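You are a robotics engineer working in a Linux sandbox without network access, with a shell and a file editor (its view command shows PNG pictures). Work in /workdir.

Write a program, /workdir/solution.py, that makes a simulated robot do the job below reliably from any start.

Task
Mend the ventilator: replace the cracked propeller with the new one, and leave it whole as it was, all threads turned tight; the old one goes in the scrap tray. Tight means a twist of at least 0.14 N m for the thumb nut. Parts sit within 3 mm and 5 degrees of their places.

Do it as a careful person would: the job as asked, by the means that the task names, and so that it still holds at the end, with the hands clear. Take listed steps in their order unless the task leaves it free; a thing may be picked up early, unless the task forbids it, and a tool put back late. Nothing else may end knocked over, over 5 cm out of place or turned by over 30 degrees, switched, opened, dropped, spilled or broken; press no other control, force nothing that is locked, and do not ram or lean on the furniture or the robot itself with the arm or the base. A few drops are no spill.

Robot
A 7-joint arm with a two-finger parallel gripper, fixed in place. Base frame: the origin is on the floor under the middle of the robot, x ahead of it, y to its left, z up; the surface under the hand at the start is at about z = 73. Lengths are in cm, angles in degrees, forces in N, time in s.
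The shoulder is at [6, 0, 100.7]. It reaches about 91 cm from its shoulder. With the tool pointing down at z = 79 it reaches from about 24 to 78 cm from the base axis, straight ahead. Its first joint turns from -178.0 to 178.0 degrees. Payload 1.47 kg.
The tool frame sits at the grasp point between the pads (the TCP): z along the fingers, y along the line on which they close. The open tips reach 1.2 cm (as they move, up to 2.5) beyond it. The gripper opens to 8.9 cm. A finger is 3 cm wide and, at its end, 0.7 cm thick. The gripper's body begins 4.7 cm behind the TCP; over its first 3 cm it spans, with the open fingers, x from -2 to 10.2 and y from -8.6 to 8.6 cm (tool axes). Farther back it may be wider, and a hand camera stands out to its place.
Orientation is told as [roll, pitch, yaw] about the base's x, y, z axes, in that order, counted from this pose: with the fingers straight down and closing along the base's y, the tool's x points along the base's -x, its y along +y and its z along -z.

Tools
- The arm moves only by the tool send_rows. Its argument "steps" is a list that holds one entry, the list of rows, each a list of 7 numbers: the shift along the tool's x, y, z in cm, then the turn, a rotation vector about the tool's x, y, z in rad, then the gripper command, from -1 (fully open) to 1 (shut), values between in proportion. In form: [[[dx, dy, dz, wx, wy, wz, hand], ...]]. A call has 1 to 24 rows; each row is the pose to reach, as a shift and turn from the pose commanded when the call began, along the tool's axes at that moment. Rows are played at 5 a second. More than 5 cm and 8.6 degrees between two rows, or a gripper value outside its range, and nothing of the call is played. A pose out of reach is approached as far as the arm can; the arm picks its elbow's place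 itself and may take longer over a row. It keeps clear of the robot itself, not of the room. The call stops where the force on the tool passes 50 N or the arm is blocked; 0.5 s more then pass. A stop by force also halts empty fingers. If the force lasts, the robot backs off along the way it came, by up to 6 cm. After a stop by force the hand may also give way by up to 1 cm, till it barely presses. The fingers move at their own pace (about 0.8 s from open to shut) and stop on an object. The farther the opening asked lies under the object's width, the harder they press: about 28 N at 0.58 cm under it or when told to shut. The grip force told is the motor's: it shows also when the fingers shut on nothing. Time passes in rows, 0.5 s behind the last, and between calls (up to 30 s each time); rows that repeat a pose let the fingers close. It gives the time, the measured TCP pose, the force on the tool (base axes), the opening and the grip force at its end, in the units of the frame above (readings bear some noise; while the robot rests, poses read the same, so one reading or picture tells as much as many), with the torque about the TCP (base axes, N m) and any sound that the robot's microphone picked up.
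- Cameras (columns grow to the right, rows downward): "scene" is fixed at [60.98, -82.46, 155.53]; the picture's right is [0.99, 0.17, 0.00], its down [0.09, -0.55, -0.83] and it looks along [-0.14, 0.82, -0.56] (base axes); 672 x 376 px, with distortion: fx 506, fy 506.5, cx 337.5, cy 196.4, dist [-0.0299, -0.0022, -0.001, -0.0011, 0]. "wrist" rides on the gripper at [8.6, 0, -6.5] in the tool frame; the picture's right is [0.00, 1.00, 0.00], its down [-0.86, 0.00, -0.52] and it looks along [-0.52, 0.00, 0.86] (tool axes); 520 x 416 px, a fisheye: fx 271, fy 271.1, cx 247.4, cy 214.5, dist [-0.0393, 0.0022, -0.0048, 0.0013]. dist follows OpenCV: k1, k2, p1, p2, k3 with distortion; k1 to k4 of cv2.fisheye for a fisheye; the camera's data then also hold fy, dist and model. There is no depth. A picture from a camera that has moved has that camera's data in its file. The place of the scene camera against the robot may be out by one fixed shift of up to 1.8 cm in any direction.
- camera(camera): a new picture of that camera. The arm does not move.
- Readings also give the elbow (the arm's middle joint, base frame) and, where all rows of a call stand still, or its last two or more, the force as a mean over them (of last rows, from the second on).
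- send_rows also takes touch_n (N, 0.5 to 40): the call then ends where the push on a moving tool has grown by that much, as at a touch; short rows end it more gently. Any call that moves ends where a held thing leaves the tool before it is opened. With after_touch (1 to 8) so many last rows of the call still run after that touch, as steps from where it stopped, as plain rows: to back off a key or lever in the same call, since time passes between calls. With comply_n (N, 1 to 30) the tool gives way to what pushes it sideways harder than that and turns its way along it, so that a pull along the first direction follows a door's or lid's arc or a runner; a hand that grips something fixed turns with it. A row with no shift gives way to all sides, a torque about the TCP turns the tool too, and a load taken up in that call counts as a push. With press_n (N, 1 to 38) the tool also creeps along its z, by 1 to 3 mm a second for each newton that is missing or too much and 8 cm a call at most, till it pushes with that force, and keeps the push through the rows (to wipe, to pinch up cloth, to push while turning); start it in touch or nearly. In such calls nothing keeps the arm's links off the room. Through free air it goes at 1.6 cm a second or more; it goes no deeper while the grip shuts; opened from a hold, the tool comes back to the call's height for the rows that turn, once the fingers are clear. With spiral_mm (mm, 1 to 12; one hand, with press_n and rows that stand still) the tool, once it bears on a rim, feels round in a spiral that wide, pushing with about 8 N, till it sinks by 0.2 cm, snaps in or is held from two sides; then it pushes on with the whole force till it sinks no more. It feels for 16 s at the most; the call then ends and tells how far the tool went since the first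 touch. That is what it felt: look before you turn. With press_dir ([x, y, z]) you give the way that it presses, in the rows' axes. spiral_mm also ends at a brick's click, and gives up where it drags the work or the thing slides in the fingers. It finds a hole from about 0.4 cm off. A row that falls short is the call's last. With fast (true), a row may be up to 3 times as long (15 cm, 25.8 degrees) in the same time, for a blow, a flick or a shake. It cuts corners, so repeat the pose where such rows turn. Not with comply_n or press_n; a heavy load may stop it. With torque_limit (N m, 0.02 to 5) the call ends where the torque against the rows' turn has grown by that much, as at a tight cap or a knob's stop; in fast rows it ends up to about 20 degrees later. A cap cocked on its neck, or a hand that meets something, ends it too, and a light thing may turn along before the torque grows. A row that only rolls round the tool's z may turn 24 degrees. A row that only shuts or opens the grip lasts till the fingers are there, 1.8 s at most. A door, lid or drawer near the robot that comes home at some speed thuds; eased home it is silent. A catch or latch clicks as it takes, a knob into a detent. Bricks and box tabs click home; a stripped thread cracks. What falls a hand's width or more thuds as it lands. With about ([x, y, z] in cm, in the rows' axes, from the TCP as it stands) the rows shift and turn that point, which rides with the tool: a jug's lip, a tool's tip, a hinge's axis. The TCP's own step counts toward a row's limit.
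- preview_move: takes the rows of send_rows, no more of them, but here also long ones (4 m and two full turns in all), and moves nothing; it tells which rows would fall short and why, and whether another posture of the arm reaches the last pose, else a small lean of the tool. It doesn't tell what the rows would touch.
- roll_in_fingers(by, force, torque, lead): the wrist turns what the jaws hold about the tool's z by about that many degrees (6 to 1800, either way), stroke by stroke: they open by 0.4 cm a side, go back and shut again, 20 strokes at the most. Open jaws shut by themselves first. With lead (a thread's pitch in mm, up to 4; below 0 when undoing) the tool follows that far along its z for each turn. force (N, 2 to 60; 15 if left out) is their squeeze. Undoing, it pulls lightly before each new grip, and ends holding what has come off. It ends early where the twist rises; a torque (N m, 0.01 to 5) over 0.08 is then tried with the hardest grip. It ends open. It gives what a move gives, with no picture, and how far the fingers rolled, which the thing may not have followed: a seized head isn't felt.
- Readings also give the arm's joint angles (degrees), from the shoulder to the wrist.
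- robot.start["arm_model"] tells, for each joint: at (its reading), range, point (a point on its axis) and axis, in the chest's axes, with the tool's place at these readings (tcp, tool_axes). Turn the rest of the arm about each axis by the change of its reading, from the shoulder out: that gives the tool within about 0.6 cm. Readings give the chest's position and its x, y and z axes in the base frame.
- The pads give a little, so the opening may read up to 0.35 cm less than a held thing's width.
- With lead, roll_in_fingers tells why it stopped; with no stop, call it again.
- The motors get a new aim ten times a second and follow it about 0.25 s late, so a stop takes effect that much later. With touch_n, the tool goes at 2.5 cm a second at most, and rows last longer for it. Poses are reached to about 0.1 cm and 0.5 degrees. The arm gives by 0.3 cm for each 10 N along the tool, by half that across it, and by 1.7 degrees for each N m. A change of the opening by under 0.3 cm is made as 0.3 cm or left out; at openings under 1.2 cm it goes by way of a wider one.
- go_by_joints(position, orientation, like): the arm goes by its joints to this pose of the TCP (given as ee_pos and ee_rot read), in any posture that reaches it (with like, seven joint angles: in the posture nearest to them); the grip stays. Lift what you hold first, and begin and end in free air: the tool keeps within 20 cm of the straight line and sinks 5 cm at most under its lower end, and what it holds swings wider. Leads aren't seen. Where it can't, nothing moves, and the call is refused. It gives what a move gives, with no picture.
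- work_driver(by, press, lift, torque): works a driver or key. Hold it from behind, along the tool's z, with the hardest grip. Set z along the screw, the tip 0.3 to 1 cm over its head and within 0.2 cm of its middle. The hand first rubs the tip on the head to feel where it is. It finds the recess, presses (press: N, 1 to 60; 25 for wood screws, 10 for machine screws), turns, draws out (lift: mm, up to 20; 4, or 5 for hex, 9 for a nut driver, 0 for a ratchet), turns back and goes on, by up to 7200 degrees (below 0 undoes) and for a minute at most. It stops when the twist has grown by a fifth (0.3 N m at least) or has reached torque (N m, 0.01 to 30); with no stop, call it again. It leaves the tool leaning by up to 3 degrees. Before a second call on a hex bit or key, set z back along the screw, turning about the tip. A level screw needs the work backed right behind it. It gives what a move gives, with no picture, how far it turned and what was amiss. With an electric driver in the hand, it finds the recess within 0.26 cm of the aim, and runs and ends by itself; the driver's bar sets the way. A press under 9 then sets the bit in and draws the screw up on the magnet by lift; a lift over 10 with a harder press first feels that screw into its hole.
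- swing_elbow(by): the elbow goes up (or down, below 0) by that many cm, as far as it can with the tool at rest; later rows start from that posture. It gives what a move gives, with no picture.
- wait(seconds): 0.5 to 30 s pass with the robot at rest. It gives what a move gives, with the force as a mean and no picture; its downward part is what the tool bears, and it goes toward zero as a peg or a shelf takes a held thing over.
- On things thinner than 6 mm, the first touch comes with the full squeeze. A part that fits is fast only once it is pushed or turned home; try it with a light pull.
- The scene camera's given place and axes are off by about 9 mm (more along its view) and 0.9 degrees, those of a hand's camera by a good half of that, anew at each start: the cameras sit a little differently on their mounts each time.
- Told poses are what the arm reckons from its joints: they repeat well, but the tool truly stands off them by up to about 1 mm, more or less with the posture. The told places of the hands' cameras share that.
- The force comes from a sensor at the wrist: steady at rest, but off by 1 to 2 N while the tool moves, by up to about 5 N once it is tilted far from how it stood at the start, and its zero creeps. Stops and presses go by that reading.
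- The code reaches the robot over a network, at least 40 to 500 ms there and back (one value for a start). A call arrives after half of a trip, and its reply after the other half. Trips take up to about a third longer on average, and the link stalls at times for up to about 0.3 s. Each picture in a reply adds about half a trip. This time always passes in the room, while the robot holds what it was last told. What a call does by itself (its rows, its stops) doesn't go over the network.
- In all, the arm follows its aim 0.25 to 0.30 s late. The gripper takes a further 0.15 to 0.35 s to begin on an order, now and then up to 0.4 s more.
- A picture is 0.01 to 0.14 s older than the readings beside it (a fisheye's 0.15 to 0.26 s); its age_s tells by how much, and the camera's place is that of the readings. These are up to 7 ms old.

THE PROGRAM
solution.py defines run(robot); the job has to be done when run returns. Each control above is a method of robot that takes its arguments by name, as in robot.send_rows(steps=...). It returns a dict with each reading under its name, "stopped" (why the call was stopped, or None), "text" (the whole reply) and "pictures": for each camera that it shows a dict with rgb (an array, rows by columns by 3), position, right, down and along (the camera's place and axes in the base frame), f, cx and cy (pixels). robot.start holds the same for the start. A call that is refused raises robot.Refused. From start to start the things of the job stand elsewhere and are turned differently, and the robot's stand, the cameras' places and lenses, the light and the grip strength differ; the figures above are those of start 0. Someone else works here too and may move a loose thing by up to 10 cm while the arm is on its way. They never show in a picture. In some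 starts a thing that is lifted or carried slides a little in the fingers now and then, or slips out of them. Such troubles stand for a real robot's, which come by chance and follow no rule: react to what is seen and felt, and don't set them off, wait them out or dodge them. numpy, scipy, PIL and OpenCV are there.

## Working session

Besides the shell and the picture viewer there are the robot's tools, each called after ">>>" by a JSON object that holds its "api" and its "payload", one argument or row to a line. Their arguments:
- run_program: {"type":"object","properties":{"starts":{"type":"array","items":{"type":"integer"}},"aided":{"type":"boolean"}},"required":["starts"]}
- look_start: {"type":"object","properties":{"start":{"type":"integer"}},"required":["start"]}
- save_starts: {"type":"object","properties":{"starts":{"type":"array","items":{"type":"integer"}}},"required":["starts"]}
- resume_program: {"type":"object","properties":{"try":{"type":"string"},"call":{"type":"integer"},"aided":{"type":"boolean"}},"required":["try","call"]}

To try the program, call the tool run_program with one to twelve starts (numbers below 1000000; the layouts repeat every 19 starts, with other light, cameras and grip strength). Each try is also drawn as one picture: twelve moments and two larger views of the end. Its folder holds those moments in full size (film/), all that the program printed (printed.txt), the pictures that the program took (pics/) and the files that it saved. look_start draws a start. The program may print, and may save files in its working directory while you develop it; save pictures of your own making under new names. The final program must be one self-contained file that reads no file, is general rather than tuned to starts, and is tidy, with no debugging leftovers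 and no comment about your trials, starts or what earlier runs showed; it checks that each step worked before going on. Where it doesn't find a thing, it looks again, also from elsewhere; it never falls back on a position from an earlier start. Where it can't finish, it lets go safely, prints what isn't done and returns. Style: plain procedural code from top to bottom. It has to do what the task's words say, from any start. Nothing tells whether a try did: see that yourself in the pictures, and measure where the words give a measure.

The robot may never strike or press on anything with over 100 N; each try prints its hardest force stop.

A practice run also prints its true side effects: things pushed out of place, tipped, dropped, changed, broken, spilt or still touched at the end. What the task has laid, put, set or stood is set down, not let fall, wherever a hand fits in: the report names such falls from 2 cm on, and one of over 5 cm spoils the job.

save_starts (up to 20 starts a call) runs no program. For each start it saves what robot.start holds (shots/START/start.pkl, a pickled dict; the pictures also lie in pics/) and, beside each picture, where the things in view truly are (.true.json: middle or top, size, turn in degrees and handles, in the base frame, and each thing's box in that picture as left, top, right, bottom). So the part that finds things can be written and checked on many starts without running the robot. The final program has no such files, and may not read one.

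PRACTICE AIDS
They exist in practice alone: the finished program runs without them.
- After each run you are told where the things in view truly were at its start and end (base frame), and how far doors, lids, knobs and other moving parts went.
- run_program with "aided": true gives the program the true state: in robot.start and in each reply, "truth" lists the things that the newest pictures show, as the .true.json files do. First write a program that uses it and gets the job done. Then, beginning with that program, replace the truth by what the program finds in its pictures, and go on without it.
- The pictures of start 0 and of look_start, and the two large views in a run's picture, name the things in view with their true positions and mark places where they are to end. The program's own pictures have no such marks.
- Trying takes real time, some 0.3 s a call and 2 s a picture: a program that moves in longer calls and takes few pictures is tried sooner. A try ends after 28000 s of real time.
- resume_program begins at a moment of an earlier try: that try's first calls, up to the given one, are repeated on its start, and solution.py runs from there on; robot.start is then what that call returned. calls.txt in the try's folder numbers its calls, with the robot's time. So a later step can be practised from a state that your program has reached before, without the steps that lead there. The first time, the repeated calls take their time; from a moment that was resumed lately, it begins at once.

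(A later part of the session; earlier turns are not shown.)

>>> {"api": "run_program", "payload": {
  "starts": [0],
  "aided": true
}}

```text
start 0: the program ran to its end; ended at 33 s after 22 calls; force stops 0; side effects: none; picture: runs/002_start0/film.png
truly, at the start (base frame, cm): ventilator middle [51.2, 29.4, 79.6], turned -76.0 degrees; new propeller middle [70.1, 5.3, 74.6], turned 91.0 degrees; thumb nut middle [51.2, 29.4, 86.1], turned -76.0 degrees; wire guard middle [51.2, 29.4, 87.5], turned -76.0 degrees; cracked propeller middle [51.2, 29.4, 83.4], turned -76.0 degrees; scrap top [28.0, 53.3, 73.4], turned -55.0 degrees
truly, at the end (base frame, cm): ventilator middle [51.2, 29.4, 79.6], turned -76.0 degrees; new propeller middle [70.1, 5.3, 74.6], turned 91.0 degrees; thumb nut middle [51.2, 29.4, 86.1], turned -76.0 degrees; wire guard middle [51.2, 29.4, 87.5], turned -76.0 degrees; cracked propeller middle [51.2, 29.4, 83.4], turned -76.0 degrees; scrap top [28.0, 53.3, 73.4], turned -55.0 degrees; seal ring middle [84.1, -2.1, 73.5], turned -135.0 degrees; tea strainer middle [90.5, -8.5, 76.2], turned -135.0 degrees; strainer cap middle [91.9, 0.7, 74.0], turned -135.0 degrees; tea flask middle [98.3, -14.8, 80.4], turned -135.0 degrees
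] | ft_torque: [0.02, 0.03, 0.0] | finger_gap: 8.88 | grip_force: 0.1 | joint angles: [0.8, 17.8, 36.2, 102.6, -11.6, 63.6, -109.2] | elbow: [18.99, 3.29, 127.3] | joints allow a turn about the tool's z of: [290.0, -90.0] | chest position: [-0.0, -0.0, 100.7] | chest axes: [[1.0, 0.0, 0.0], [0.0, 1.0, 0.0], [0.0, 0.0, 1.0]]
m | time: 23.9 | ee_pos: [51.15, 29.35, 103.95] | ee_rot: [0.2, 0.1, -0.2] | contact_force: [0.2, -0.5, -0.5] | ft_torque: [0.07, 0.03, 0.0] | finger_gap: 8.88 | grip_force: 0.1 | joint angles: [-2.2, 15.0, 41.0, 90.2, -9.8, 78.4, -140.1] | elbow: [17.48, 3.0, 128.02] | joints allow a turn about the tool's z of: [320.0, -60.0] | chest position: [-0.0, -0.0, 100.7] | chest axes: [[1.0, 0.0, 0.0], [0.0, 1.0, 0.0], [0.0, 0.0, 1.0]]
m | time: 26.4 | ee_pos: [70.16, 5.44, 104.21] | ee_rot: [0.1, -0.3, 0.3] | contact_force: [0.0, 0.3, 0.2] | ft_torque: [-0.04, -0.02, 0.0] | finger_gap: 8.88 | grip_force: 0.1 | joint angles: [-9.0, 42.0, 29.4, 48.2, -19.2, 93.2, -167.8] | elbow: [29.09, -1.1, 119.4] | joints allow a turn about the tool's z of: [360.0, -10.0] | chest position: [-0.0, -0.0, 100.7] | chest axes: [[1.0, 0.0, 0.0], [0.0, 1.0, 0.0], [0.0, 0.0, 1.0]]
m | time: 28.4 | ee_pos: [70.0, 5.2, 87.89] | ee_rot: [-0.2, 0.1, 0.0] | contact_force: [0.1, -0.2, -0.1] | ft_torque: [0.02, 0.01, -0.01] | finger_gap: 8.88 | grip_force: 0.1 | joint angles: [-14.7, 42.0, 28.6, 76.1, -20.6, 67.0, -164.3] | elbow: [28.91, -3.41, 119.42] | joints allow a turn about the tool's z of: [360.0, -20.0] | chest position: [-0.0, -0.0, 100.7] | chest axes: [[1.0, 0.0, 0.0], [0.0, 1.0, 0.0], [0.0, 0.0, 1.0]]
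m | time: 30.6 | ee_pos: [70.2, 5.37, 80.08] | ee_rot: [-0.2, 0.1, 0.0] | contact_force: [-0.1, -0.1, -0.5] | ft_torque: [0.02, -0.01, 0.0] | finger_gap: 8.88 | grip_force: 0.0 | joint angles: [-14.0, 47.9, 26.6, 79.4, -23.3, 58.2, -162.6] | elbow: [30.69, -3.7, 116.91] | joints allow a turn about the tool's z of: [360.0, -20.0] | chest position: [-0.0, -0.0, 100.7] | chest axes: [[1.0, 0.0, 0.0], [0.0, 1.0, 0.0], [0.0, 0.0, 1.0]]
m | time: 33.2 | ee_pos: [69.94, 5.17, 103.92] | ee_rot: [0.4, 0.0, 0.0] | contact_force: [0.0, 0.1, -0.8] | ft_torque: [0.0, -0.01, 0.0] | finger_gap: 8.88 | grip_force: 0.0 | joint angles: [-9.9, 41.2, 29.5, 49.9, -18.6, 92.5, -167.7] | elbow: [28.89, -1.4, 119.7] | joints allow a turn about the tool's z of: [360.0, -10.0] | chest position: [0.01, -0.0, 100.7] | chest axes: [[1.0, 0.0, -0.0001], [0.0, 1.0, 0.0], [0.0001, 0.0, 1.0]]
```

```bash
cd /workdir; ls runs/002_start0 runs/002_start0/pics; cat runs/002_start0/calls.txt | cut -c1-200; head -c 2500 runs/002_start0/printed.txt; cat > dev/mont.py <<'EOF'
import sys, cv2, numpy as np
# usage: mont.py out cols scale files...
out, cols, sc = sys.argv[1], int(sys.argv[2]), float(sys.argv[3])
ims = [cv2.resize(cv2.imread(f), None, fx=sc, fy=sc, interpolation=cv2.INTER_CUBIC if sc>1 else cv2.INTER_AREA) for f in sys.argv[4:]]
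h = max(i.shape[0] for i in ims); w = max(i.shape[1] for i in ims)
ims = [cv2.copyMakeBorder(i, 0, h - i.shape[0], 0, w - i.shape[1], cv2.BORDER_CONSTANT) for i in ims]
for i,f in zip(ims,sys.argv[4:]): cv2.putText(i, "/".join(f.split("/")[-3::2]), (3, 12), 0, 0.4, (0,255,0), 1)
while len(ims) % cols: ims.append(np.zeros_like(ims[0]))
cv2.imwrite(out, np.vstack([np.hstack(ims[i:i + cols]) for i in range(0, len(ims), cols)]))
EOF
```

```text
runs/002_start0:
calls.txt
film
film.png
pics
printed.txt
solution.py

runs/002_start0/pics:
000_scene.json
000_scene.png
000_wrist.json
000_wrist.png
003_wrist.json
003_wrist.png
007_wrist.json
007_wrist.png
011_wrist.json
011_wrist.png
013_wrist.json
013_wrist.png
016_wrist.json
016_wrist.png
018_wrist.json
018_wrist.png
023_wrist.json
023_wrist.png
026_wrist.json
026_wrist.png
1 2.3 s send_rows
2 3.7 s wait
3 4.1 s camera
4 6.6 s send_rows
5 8.0 s wait
6 8.4 s camera
7 11.3 s send_rows
8 12.7 s wait
9 13.1 s camera
10 15.8 s send_rows
11 16.1 s camera
12 18.6 s send_rows
13 19.0 s camera
14 21.6 s send_rows
15 22.0 s camera
16 23.9 s send_rows
17 26.4 s send_rows
18 28.4 s send_rows
19 28.9 s camera
20 30.6 s send_rows
21 30.9 s camera
22 33.2 s send_rows
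[ 48.23884065  39.50434788 102.5454199 ] [0, np.float64(-23.921031693385004), np.float64(38.29016319224307)]
m | time: 2.3 | ee_pos: [48.32, 39.46, 102.59] | ee_rot: [-0.1, -24.0, 38.0] | contact_force: [-0.3, -0.8, 0.8] | ft_torque: [0.09, -0.01, 0.03] | finger_gap: 8.88 | grip_force: 0.0 | joint angles: [83.1, 3.6, -40.2, 112.6, 0.1, 40.8, -174.7] | elbow: [10.09, 5.4, 129.71] | joints allow a turn about the tool's z of: [360.0, 0.0] | chest position: [-0.0, -0.0, 100.7] | chest axes: [[1.0, 0.0, 0.0], [0.0, 1.0, 0.0], [0.0, 0.0, 1.0]]
dict_keys(['stopped', 'text', 'taken', 'truth', 'pictures'])
[49.47708923 49.47708923 99.90327082] [0, np.float64(-25.866954797409413), np.float64(45.0)]
m | time: 6.6 | ee_pos: [49.37, 49.48, 100.0] | ee_rot: [0.0, -25.8, 45.3] | contact_force: [0.3, -0.8, 0.6] | ft_torque: [0.08, 0.08, 0.06] | finger_gap: 8.88 | grip_force: 0.1 | joint angles: [51.5, 18.0, -2.6, 98.0, -1.4, 38.2, -175.2] | elbow: [14.89, 10.81, 126.91] | joints allow a turn about the tool's z of: [360.0, 0.0] | chest position: [-0.0, -0.0, 100.7] | chest axes: [[1.0, 0.0, 0.0], [0.0, 1.0, 0.0], [0.0, 0.0, 1.0]]
dict_keys(['stopped', 'text', 'taken', 'truth', 'pictures'])
[ 59.89511526  35.76724165 101.15718528] [0, np.float64(-21.792174641146424), np.float64(40.60129464500447)]
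m | time: 11.3 | ee_pos: [59.77, 35.9, 100.91] | ee_rot: [0.0, -21.8, 40.4] | contact_force: [-0.2, -0.4, 0.3] | ft_torque: [0.05, -0.01, 0.01] | finger_gap: 8.88 | grip_force: 0.1 | joint angles: [-5.8, 23.8, 46.4, 94.4, -20.3, 47.9, -174.8] | elbow: [21.5, 2.31, 126.01] | joints allow a turn about the tool's z of: [360.0, -20.0] | chest position: [-0.0, -0.0, 100.7] | chest axes: [[1.0, 0.0, 0.0], [0.0, 1.0, 0.0], [0.0, 0.0, 1.0]]
dict_keys(['stopped', 'text', 'taken', 'truth', 'pictures'])
m | time: 15.8 | ee_pos: [51.39, 29.24, 104.04] | ee_rot: [0.0, -0.1, 30.3] | contact_force: [-0.1, 0.5, -0.3] | ft_torque: [-0.08, -0.01, 0.0] | finger_gap: 8.88 | grip_force: 0.0 | joint angles: [-6.9, 16.4, 46.9, 89.8, -12.1, 78.9, -169.2] | elbow: [18.08, 2.4, 127.8] | joints allow a turn about the tool's z of: [350.0, -30.0] | chest position: [-0.0, -0.0, 100.7] | chest axes: [[1.0, 0.0, 0.0], [0.0, 1.0, 0.0], [0.0, 0.0, 1.0]]
m | time: 18.6 | ee_pos: [51.13, 29.43, 94.12] | ee_rot: [0.0, 0.0, 29.7] | contact_force: [0.2, -0.1, 0.1] | ft_torque: [0.02, 0.03, 0.01] | finger_gap: 8.88 | grip_force: 0.1 | joint angles: [-6.6, 19.4, 45.2, 102.9, -15.2, 64.0, -166.1] | elbow: [19.6, 2.2, 127.
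```

```bash
cd /workdir; P=runs/002_start0/pics; python3 - <<'EOF'
import cv2
P='/workdir/runs/002_start0/pics/'
import numpy as np
a=cv2.rotate(cv2.imread(P+'003_wrist.png'),cv2.ROTATE_180)
cv2.imwrite('/workdir/pics/a.png',cv2.resize(a,None,fx=2.6,fy=2.6,interpolation=cv2.INTER_CUBIC))
b=[cv2.resize(cv2.rotate(cv2.imread(P+f),cv2.ROTATE_180),None,fx=1.8,fy=1.8,interpolation=cv2.INTER_CUBIC) for f in ('007_wrist.png','011_wrist.png')]
cv2.imwrite('/workdir/pics/b.png',np.hstack(b))
EOF
python3 dev/mont.py pics/c.png 2 1.7 $P/013_wrist.png $P/016_wrist.png $P/018_wrist.png $P/026_wrist.png
```

```text
(no output)
```

View /workdir/pics/a.png

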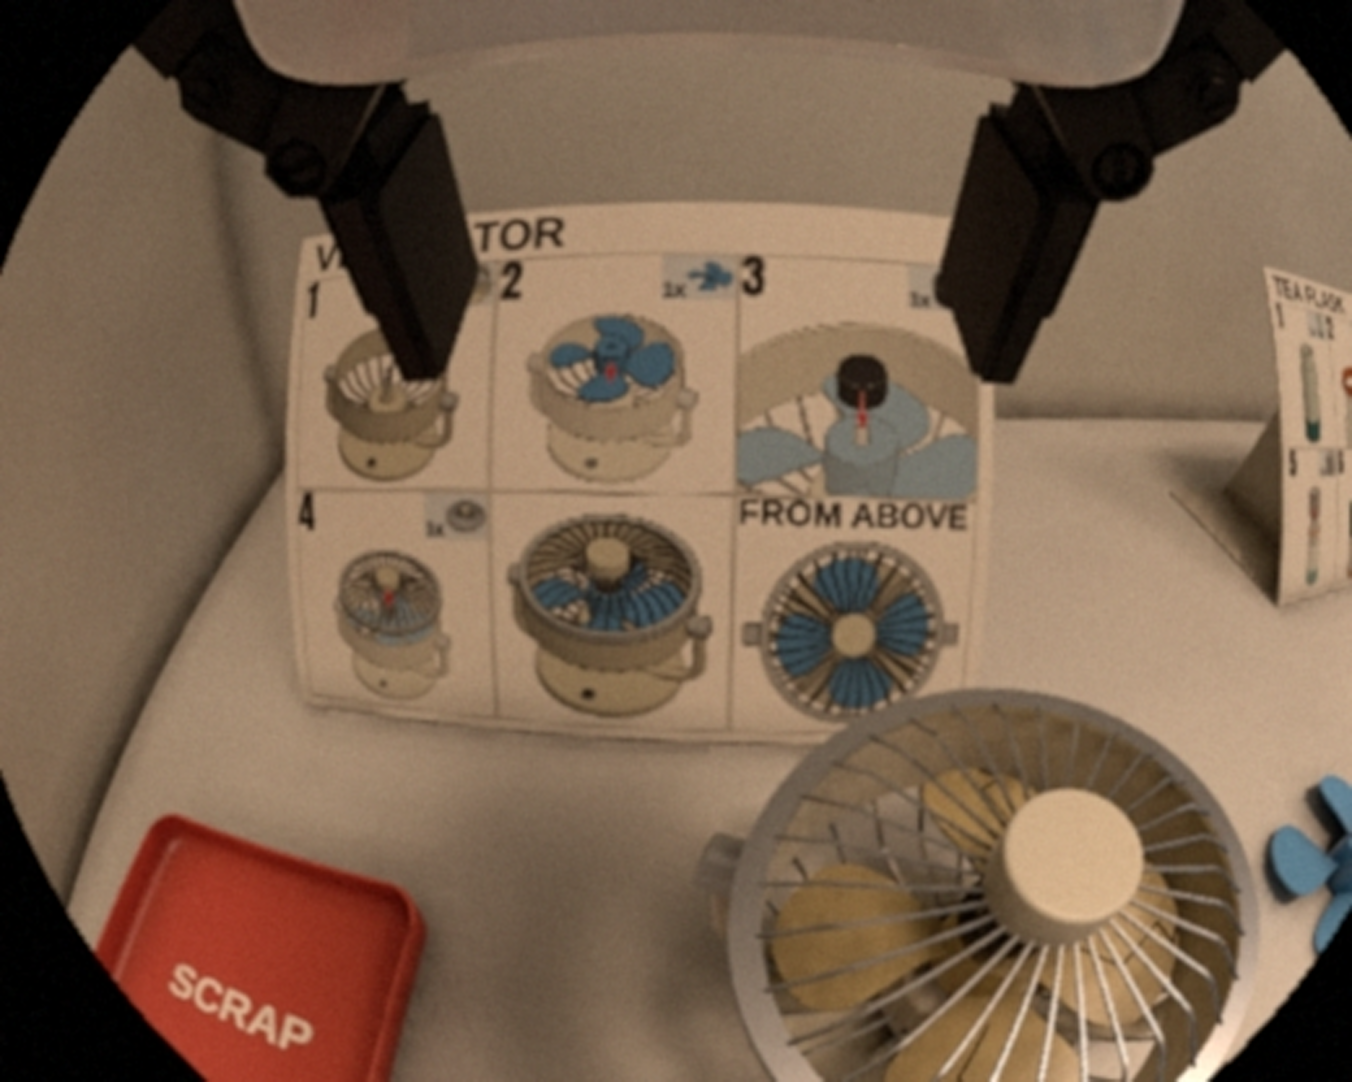

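View /workdir/pics/b.png

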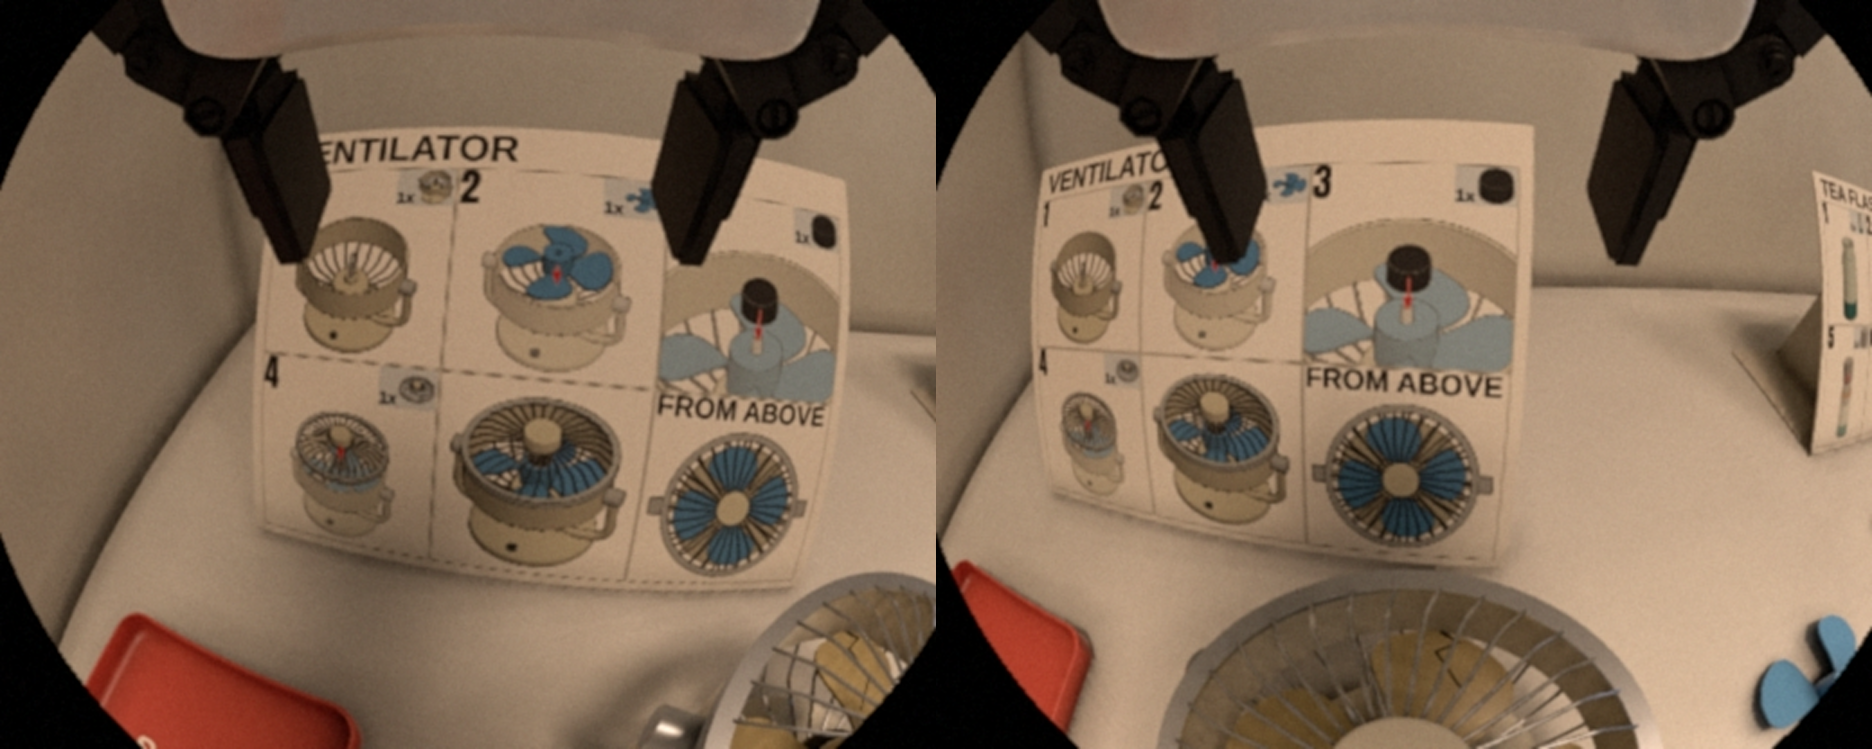

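View /workdir/pics/c.png

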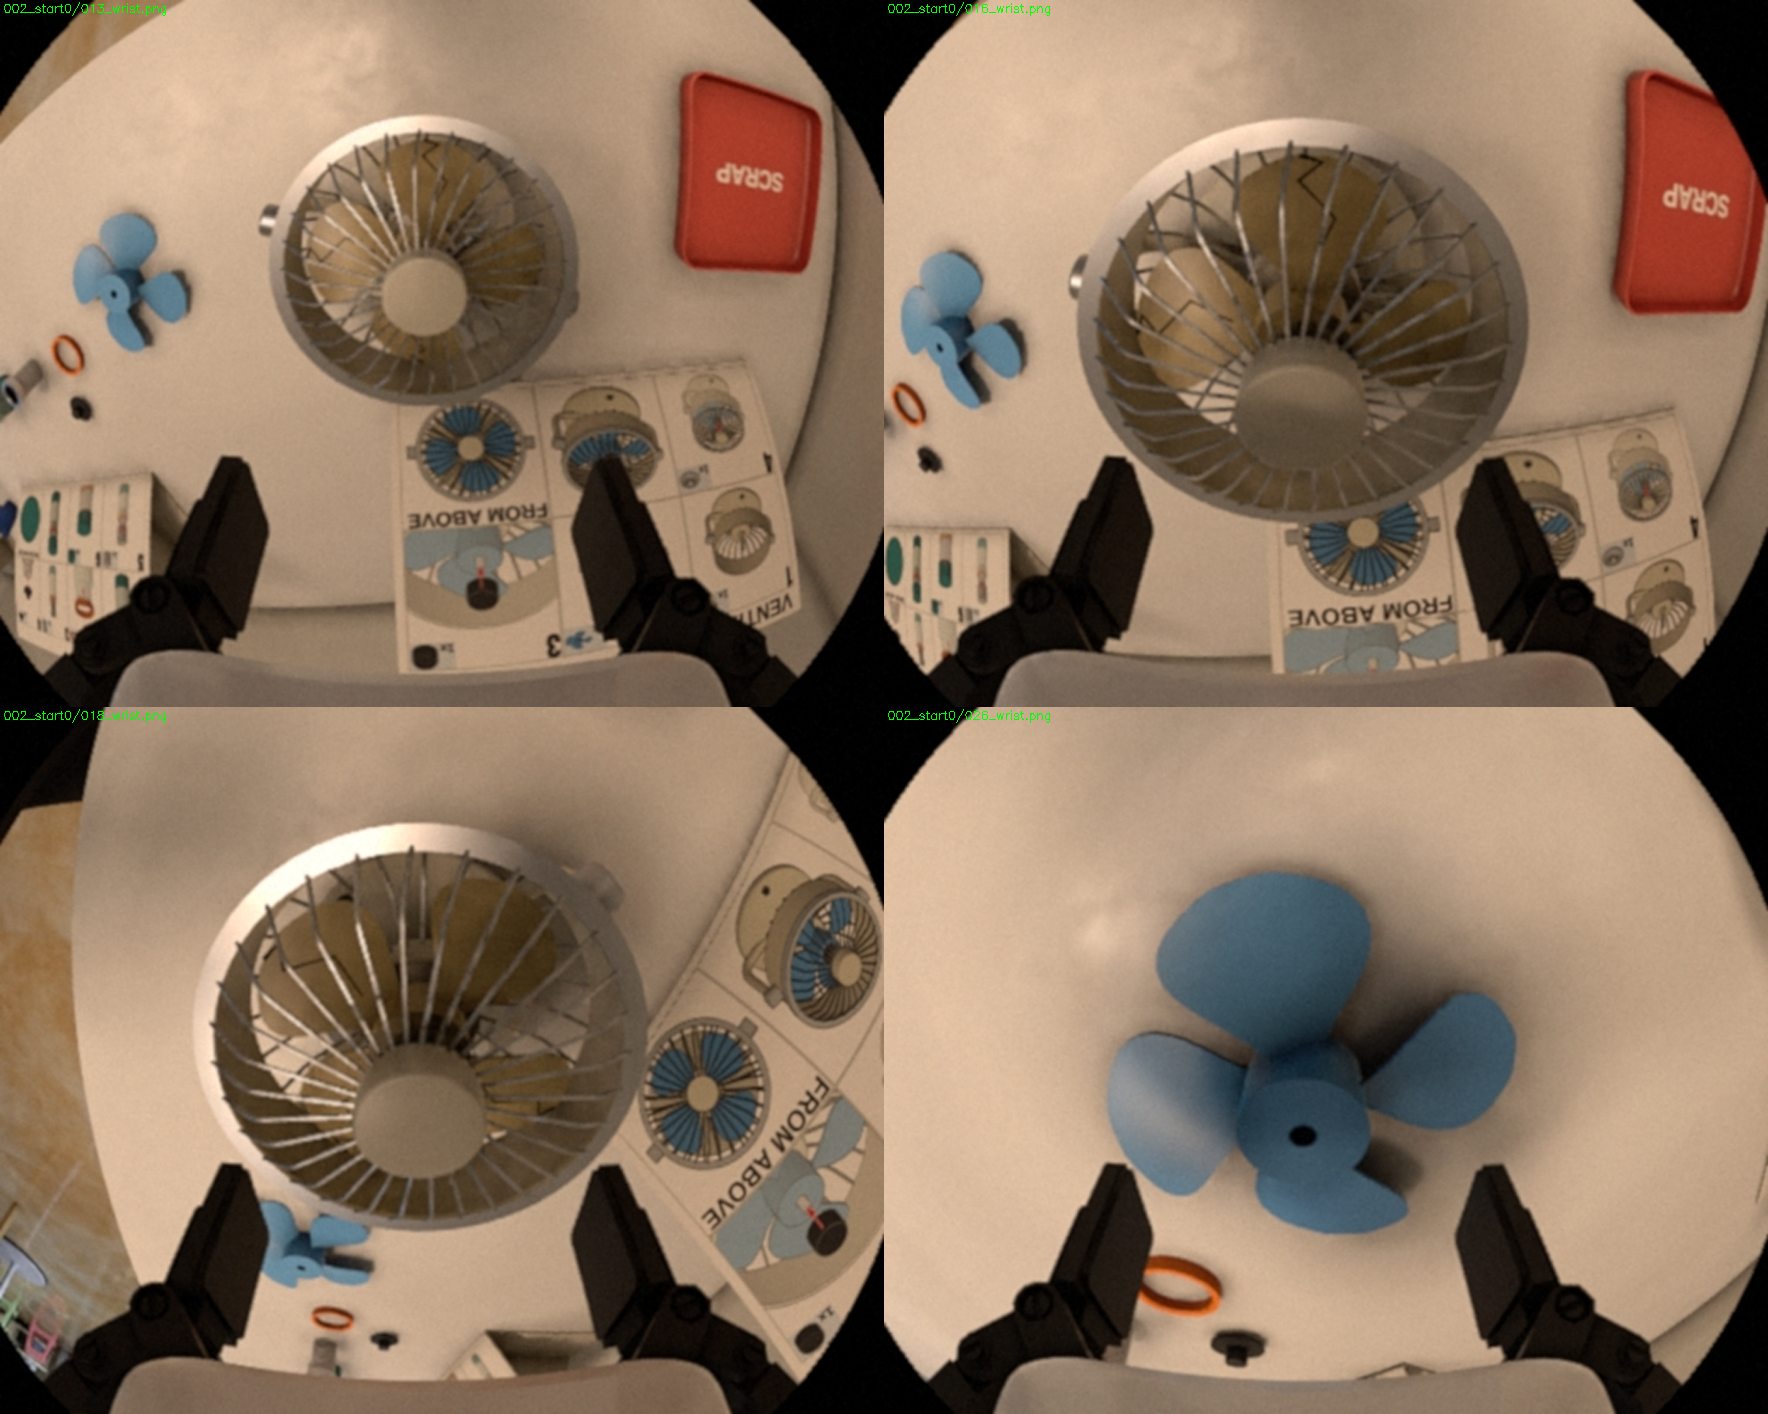

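```bash
cd /workdir; cat > dev/geo.py <<'EOF'
import numpy as np, cv2, json
def load(path):
    p = json.load(open(path + ".json"))
    for k in ("position", "right", "down", "along", "dist"): p[k] = np.array(p[k], float)
    p["rgb"] = cv2.imread(path + ".png")[:, :, ::-1].copy()
    return p
def axes(p): return np.array([p["right"], p["down"], p["along"]])
def project(p, X):
    c = (np.asarray(X, float) - p["position"]) @ axes(p).T
    k = p["dist"]
    if p["model"] == "fisheye":
        r = np.hypot(c[..., 0], c[..., 1]) + 1e-12; t = np.arctan2(r, c[..., 2]); t2 = t * t
        s = t * (1 + t2 * (k[0] + t2 * (k[1] + t2 * (k[2] + t2 * k[3])))) / r
        x, y = c[..., 0] * s, c[..., 1] * s
    else:
        a, b = c[..., 0] / c[..., 2], c[..., 1] / c[..., 2]; r2 = a * a + b * b
        s = 1 + r2 * (k[0] + r2 * (k[1] + r2 * k[4]))
        x = a * s + 2 * k[2] * a * b + k[3] * (r2 + 2 * a * a); y = b * s + k[2] * (r2 + 2 * b * b) + 2 * k[3] * a * b
    return np.stack([x * p["f"] + p["cx"], y * p["fy"] + p["cy"]], -1)
def rays(p, uv):
    uv = np.asarray(uv, float); x = (uv[..., 0] - p["cx"]) / p["f"]; y = (uv[..., 1] - p["cy"]) / p["fy"]; k = p["dist"]
    d = np.hypot(x, y) + 1e-12; t = d.copy()
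    for _ in range(12):
        t2 = t * t; t = d / (1 + t2 * (k[0] + t2 * (k[1] + t2 * (k[2] + t2 * k[3]))))
    return np.stack([x / d * np.sin(t), y / d * np.sin(t), np.cos(t)], -1) @ axes(p)
def hit(p, uv, z):
    r = rays(p, uv); return p["position"] + r * ((z - p["position"][2]) / r[..., 2])[..., None]
def circle(c, r, n=90):
    a = np.arange(n) * 2 * np.pi / n
    return np.array(c, float) + np.stack([r * np.cos(a), r * np.sin(a), 0 * a], -1)
def overlay(p, circles, sc=2):
    im = cv2.resize(p["rgb"][:, :, ::-1], None, fx=sc, fy=sc, interpolation=cv2.INTER_CUBIC)
    for c, r in circles:
        for u, v in project(p, circle(c, r, 60)): cv2.circle(im, (int((u + .5) * sc), int((v + .5) * sc)), 1, (0, 255, 0), -1)
    return im
def topview(p, c, half, res):
    g = np.arange(-half, half + 1e-6, res); X, Y = np.meshgrid(g, -g)
    uv = project(p, np.stack([X + c[0], Y + c[1], 0 * X + c[2]], -1)).astype(np.float32)
    return cv2.remap(p["rgb"], uv[..., 0], uv[..., 1], cv2.INTER_CUBIC)
EOF
python3 - <<'EOF'
import sys; sys.path.insert(0,'/workdir/dev')
from geo import *
P='/workdir/runs/002_start0/pics/'
ims=[]
for f in ('003','016'):
    p=load(P+f+'_wrist')
    ims.append(overlay(p,[((51.2,29.4,89.7),2.0),((51.2,29.4,87.9),2.0),((51.2,29.4,86.6),9.2)],1.8))
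p=load(P+'026_wrist'); ims2=[overlay(p,[((70.1,5.3,76.2),1.8),((70.1,5.3,76.2),.4),((70.1,5.3,73),1.8),((70.1,5.3,74),7.65)],1.8)]
p=load(P+'023_wrist'); ims2.append(overlay(p,[((70.1,5.3,76.2),1.8),((70.1,5.3,76.2),.4),((70.1,5.3,73),1.8),((70.1,5.3,74),7.65)],1.8))
cv2.imwrite('/workdir/pics/a.png',np.vstack([np.hstack(ims),np.hstack(ims2)]))
EOF
```

```text
(no output)
```

View /workdir/pics/a.png

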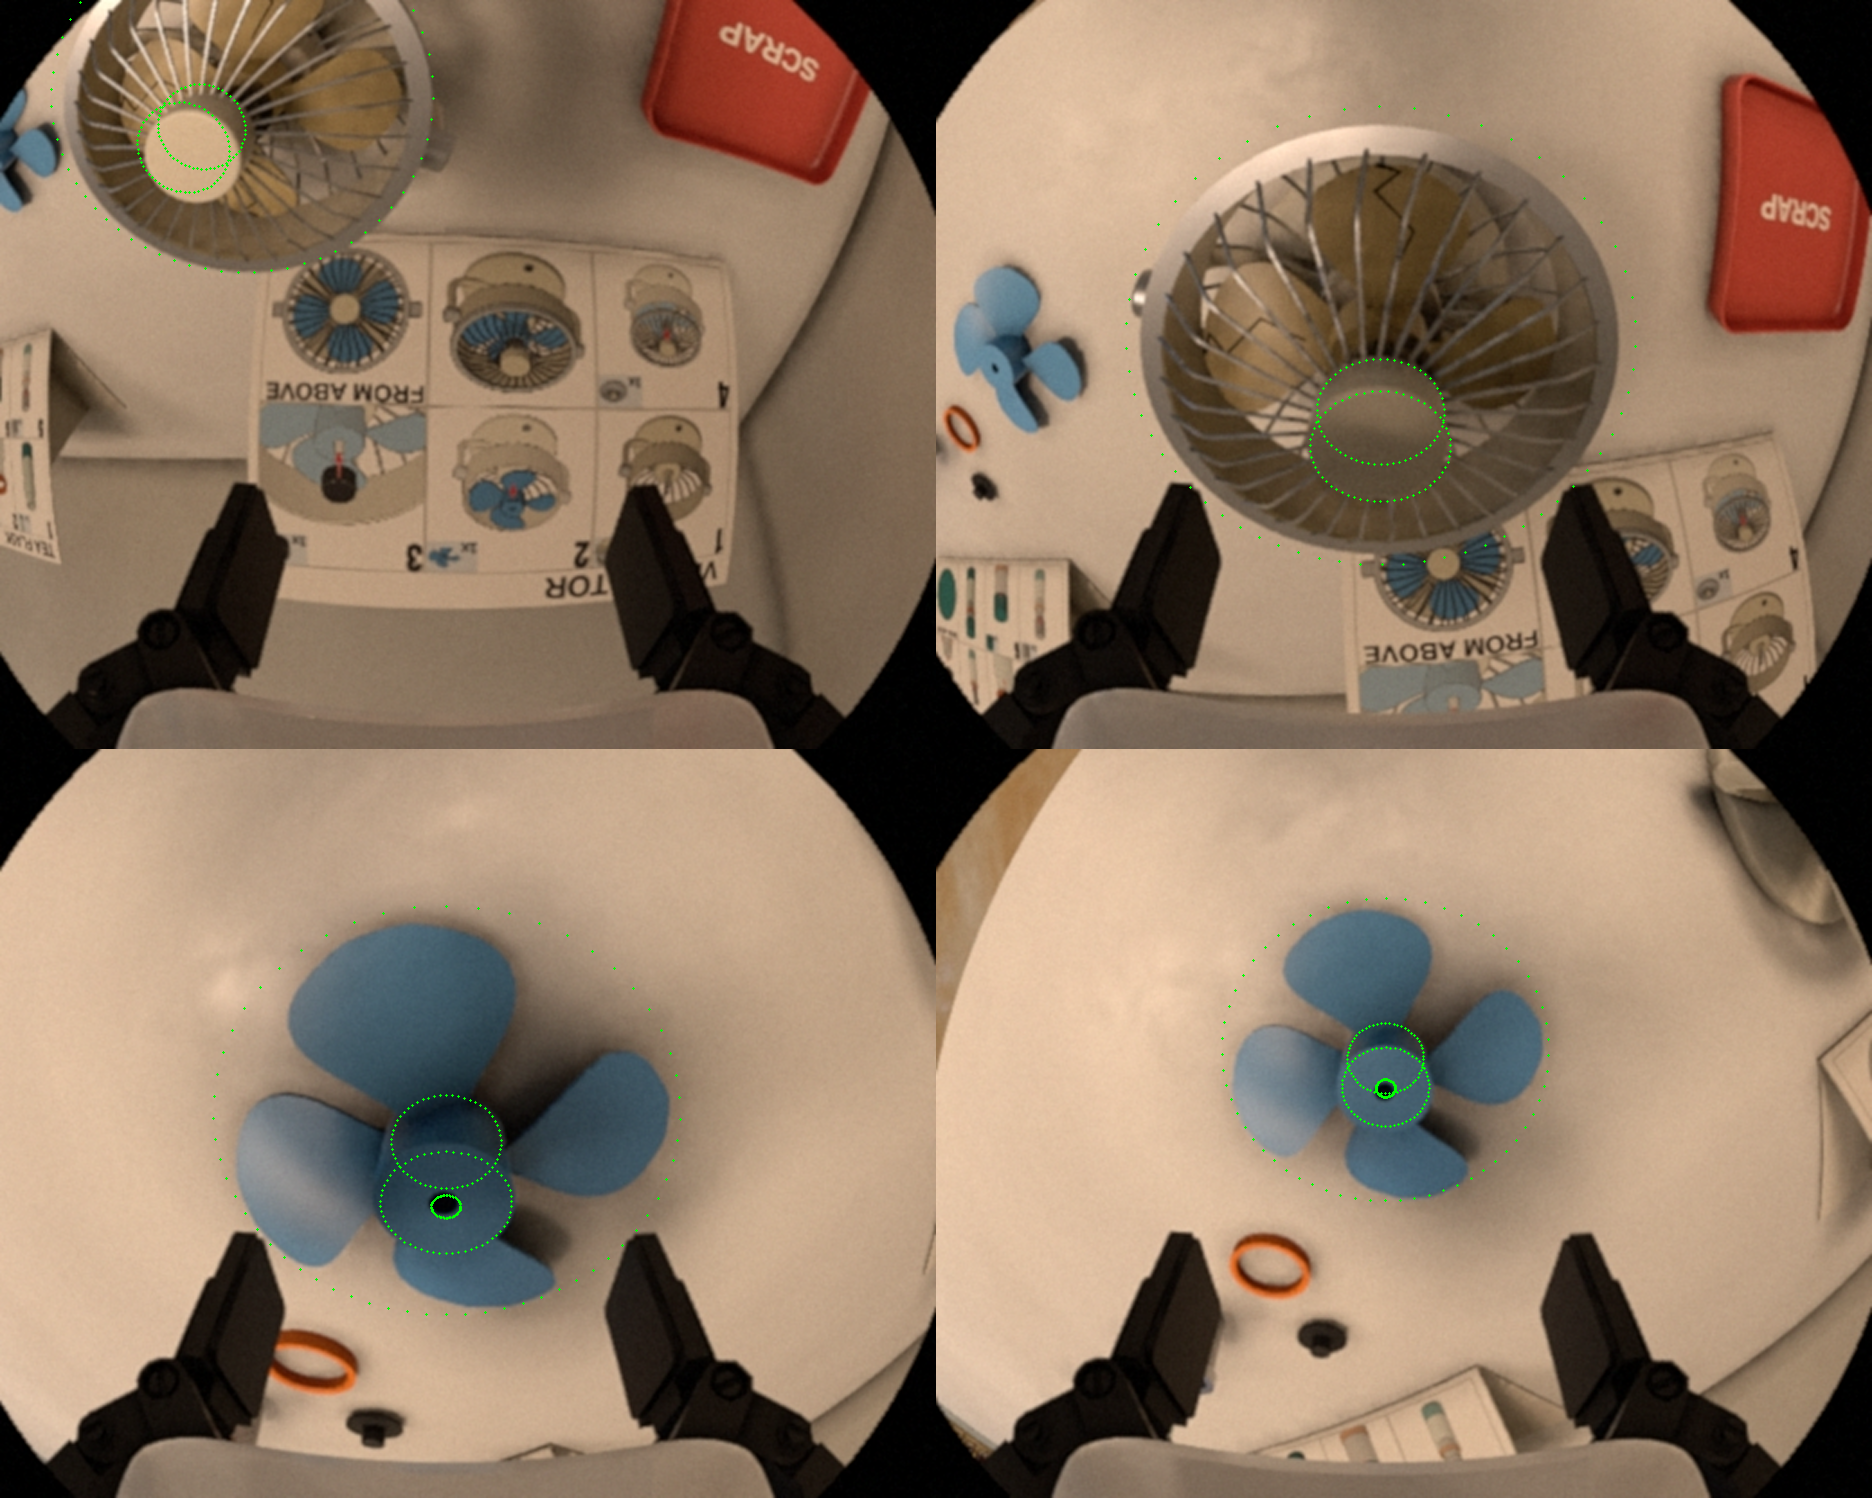

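```bash
cd /workdir; cat > dev/base.py <<'EOF'
import numpy as np, cv2
from scipy.spatial.transform import Rotation as Rot
DOWN = np.diag([-1.0, 1.0, -1.0])
S = {}
def rot_of(rpy): return Rot.from_euler("xyz", rpy, degrees=True).as_matrix() @ DOWN
def note(r):
    if "ee_pos" in r:
        S["r"] = r; S["p"] = np.array(r["ee_pos"], float); S["R"] = rot_of(r["ee_rot"])
    return r
def sync(): S["cp"], S["cR"] = S["p"].copy(), S["R"].copy()
def begin(robot, hand=-1.0):
    S["robot"] = robot; S["hand"] = hand; note(robot.start); sync()
def show(tag, r):
    keep = [l for l in r["text"].split("\n") if not l.startswith(("chest", "elbow", "joint angles"))]
    print(tag, "|", " | ".join(keep).replace("joints allow a turn about the tool's z of", "allow"), "| err", np.round(S["p"] - S["cp"], 2))
def rows_to(p, R, hand, step=4.0, turn=8.0, n=None):
    d = S["cR"].T @ (np.array(p, float) - S["cp"]); w = Rot.from_matrix(S["cR"].T @ R).as_rotvec()
    n = n or max(1, int(np.ceil(max(np.linalg.norm(d) / step, np.degrees(np.linalg.norm(w)) / turn))))
    return [[*map(float, d * k / n), *map(float, w * k / n), float(hand)] for k in range(1, n + 1)]
def send(rows, **kw):
    r = note(S["robot"].send_rows(steps=[rows], **kw))
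    if r["stopped"] or "press_n" in kw or "comply_n" in kw: sync()
    else:
        S["cp"] = S["cp"] + S["cR"] @ rows[-1][:3]; S["cR"] = S["cR"] @ Rot.from_rotvec(rows[-1][3:6]).as_matrix()
    return r
def move(p, rpy, step=4.0, turn=8.0, **kw):
    R = rot_of(rpy)
    for _ in range(6):
        rows = rows_to(p, R, S["hand"], step, turn)
        r = send(rows[:24], **kw)
        if len(rows) <= 24 or r["stopped"]: break
    return r
def grip(gap, n=1):
    S["hand"] = float(np.clip(1 - 2 * gap / 8.9, -1, 1))
    return send([[0, 0, 0, 0, 0, 0, S["hand"]]] * n)
def wait(s=0.5): return note(S["robot"].wait(seconds=s))
def cam(name="wrist"):
    r = S["robot"].camera(camera=name); return r
def truth(r, name):
    for t in r["truth"]:
        if t["name"] == name: return t
def tell(r):
    for t in r["truth"]: print("     ", t["name"], t.get("centre"), t["yaw"], t.get("tilt"))
EOF
cat > dev/e2.py <<'EOF'
def run(robot):
    begin(robot)
    v = np.array(truth(robot.start, "ventilator")["centre"])
    q = [38, 14]
    show("m", move([*q, 80], [0, 0, 0]))
    for g in (8.9, 6, 4, 3, 0):
        show("g", grip(g))
        show("touch", move([*q, 72], [0, 0, 0], step=0.3, touch_n=3))
        show("w", wait())
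        show("up", move([*q, 77], [0, 0, 0]))
    show("g", grip(6.5))
    show("m", move([*q, 96], [0, 0, 0]))
    show("m", move([v[0], v[1], 96], [0, 0, 0]))
    show("m", move([v[0], v[1], 90.5], [0, 0, 0], touch_n=5))
    show("g", grip(0)); cam()
    for z in (90.7, 91, 91.5, 92, 93):
        show("pull", move([v[0], v[1], z], [0, 0, 0], step=0.2))
    tell(cam())
    show("up", move([v[0], v[1], 97], [0, 0, 0]))
    tell(cam("scene"))
EOF
cat dev/base.py dev/e2.py > solution.py
```

```text
(no output)
```

>>> {"api": "run_program", "payload": {
  "starts": [0],
  "aided": true
}}

```text
start 0: the program ran to its end; ended at 59 s after 35 calls; force stops 0; side effects: df guard is still touched; picture: runs/003_start0/film.png
truly, at the start (base frame, cm): ventilator middle [51.2, 29.4, 79.6], turned -76.0 degrees; new propeller middle [70.1, 5.3, 74.6], turned 91.0 degrees; thumb nut middle [51.2, 29.4, 86.1], turned -76.0 degrees; wire guard middle [51.2, 29.4, 87.5], turned -76.0 degrees; cracked propeller middle [51.2, 29.4, 83.4], turned -76.0 degrees; scrap top [28.0, 53.3, 73.4], turned -55.0 degrees
truly, at the end (base frame, cm): ventilator middle [51.2, 29.4, 79.6], turned -76.0 degrees; new propeller middle [70.1, 5.3, 74.6], turned 91.0 degrees; thumb nut middle [51.2, 29.4, 86.1], turned -76.0 degrees; wire guard middle [51.2, 29.5, 93.9], turned -76.0 degrees; cracked propeller middle [51.2, 29.4, 83.4], turned -76.0 degrees; scrap top [28.0, 53.3, 73.4], turned -55.0 degrees; ventilator leaflet middle [63.0, 57.8, 86.3], turned -54.0 degrees; scrap tray middle [28.0, 53.3, 74.2], turned -55.0 degrees
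[0.0, 0.1, 0.1] | ft_torque: [-0.02, 0.01, 0.0] | finger_gap: 6.48 | grip_force: 0.1 | allow: [360.0, -20.0] | err [-0.07  0.14 -0.1 ]
g | time: 48.9 | ee_pos: [51.17, 29.35, 90.49] | ee_rot: [-0.3, 0.0, 0.0] | contact_force: [0.3, -2.8, 0.1] | mean force: [-0.11, -1.53, 0.37] | ft_torque: [0.06, -0.04, 0.08] | finger_gap: 4.32 | grip_force: 28.1 | allow: [360.0, -20.0] | err [-0.03 -0.05 -0.01]
pull | time: 50.8 | ee_pos: [51.17, 29.35, 90.49] | ee_rot: [-0.3, 0.0, 0.0] | contact_force: [1.5, -2.0, -1.9] | ft_torque: [-0.08, -0.03, 0.09] | finger_gap: 4.32 | grip_force: 28.0 | allow: [360.0, -20.0] | err [-0.03 -0.05 -0.21]
pull | time: 52.1 | ee_pos: [51.16, 29.34, 90.49] | ee_rot: [-0.3, 0.1, -0.1] | contact_force: [4.0, -0.5, -8.0] | ft_torque: [0.02, -0.12, -0.02] | finger_gap: 4.32 | grip_force: 27.8 | allow: [360.0, -20.0] | err [-0.04 -0.06 -0.51]
pull | time: 53.6 | ee_pos: [51.13, 29.59, 91.44] | ee_rot: [-0.3, 0.0, 0.1] | contact_force: [0.1, 0.1, -0.6] | ft_torque: [-0.02, 0.0, 0.0] | finger_gap: 4.32 | grip_force: 27.9 | allow: [360.0, -20.0] | heard: pop | err [-0.07  0.19 -0.06]
pull | time: 55.2 | ee_pos: [51.18, 29.51, 91.93] | ee_rot: [-0.3, 0.0, 0.0] | contact_force: [0.1, 0.3, -1.0] | ft_torque: [-0.05, 0.0, 0.0] | finger_gap: 4.32 | grip_force: 27.8 | allow: [360.0, -20.0] | err [-0.02  0.11 -0.07]
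pull | time: 57.0 | ee_pos: [51.14, 29.5, 92.96] | ee_rot: [-0.3, 0.0, 0.0] | contact_force: [0.4, 0.0, -1.2] | ft_torque: [0.0, 0.07, 0.0] | finger_gap: 4.32 | grip_force: 27.0 | allow: [360.0, -20.0] | err [-0.06  0.1  -0.04]
      ventilator [51.2, 29.4, 79.6] -76.0 0
      new propeller [70.1, 5.3, 74.6] 91.0 0
      thumb nut [51.2, 29.4, 86.1] -76.0 0
      wire guard [51.2, 29.5, 90.0] -76.0 0
      cracked propeller [51.2, 29.4, 83.4] -76.0 0
      scrap None -55.0 None
      ventilator leaflet [63.0, 57.8, 86.3] -54.0 0
      scrap tray [28.0, 53.3, 74.2] -55.0 0
up | time: 58.6 | ee_pos: [51.17, 29.56, 96.93] | ee_rot: [-0.3, 0.0, 0.1] | contact_force: [0.3, 0.5, -0.9] | ft_torque: [-0.07, 0.05, 0.0] | finger_gap: 4.32 | grip_force: 27.8 | allow: [360.0, -20.0] | err [-0.03  0.16 -0.07]
      ventilator [51.2, 29.4, 79.6] -76.0 0
      new propeller [70.1, 5.3, 74.6] 91.0 0
      thumb nut [51.2, 29.4, 86.1] -76.0 0
      wire guard [51.3, 29.5, 94.0] -76.0 0
      cracked propeller [51.2, 29.4, 83.4] -76.0 0
      scrap None -55.0 None
      ventilator leaflet [63.0, 57.8, 86.3] -54.0 0
      scrap tray [28.0, 53.3, 74.2] -55.0 0
```

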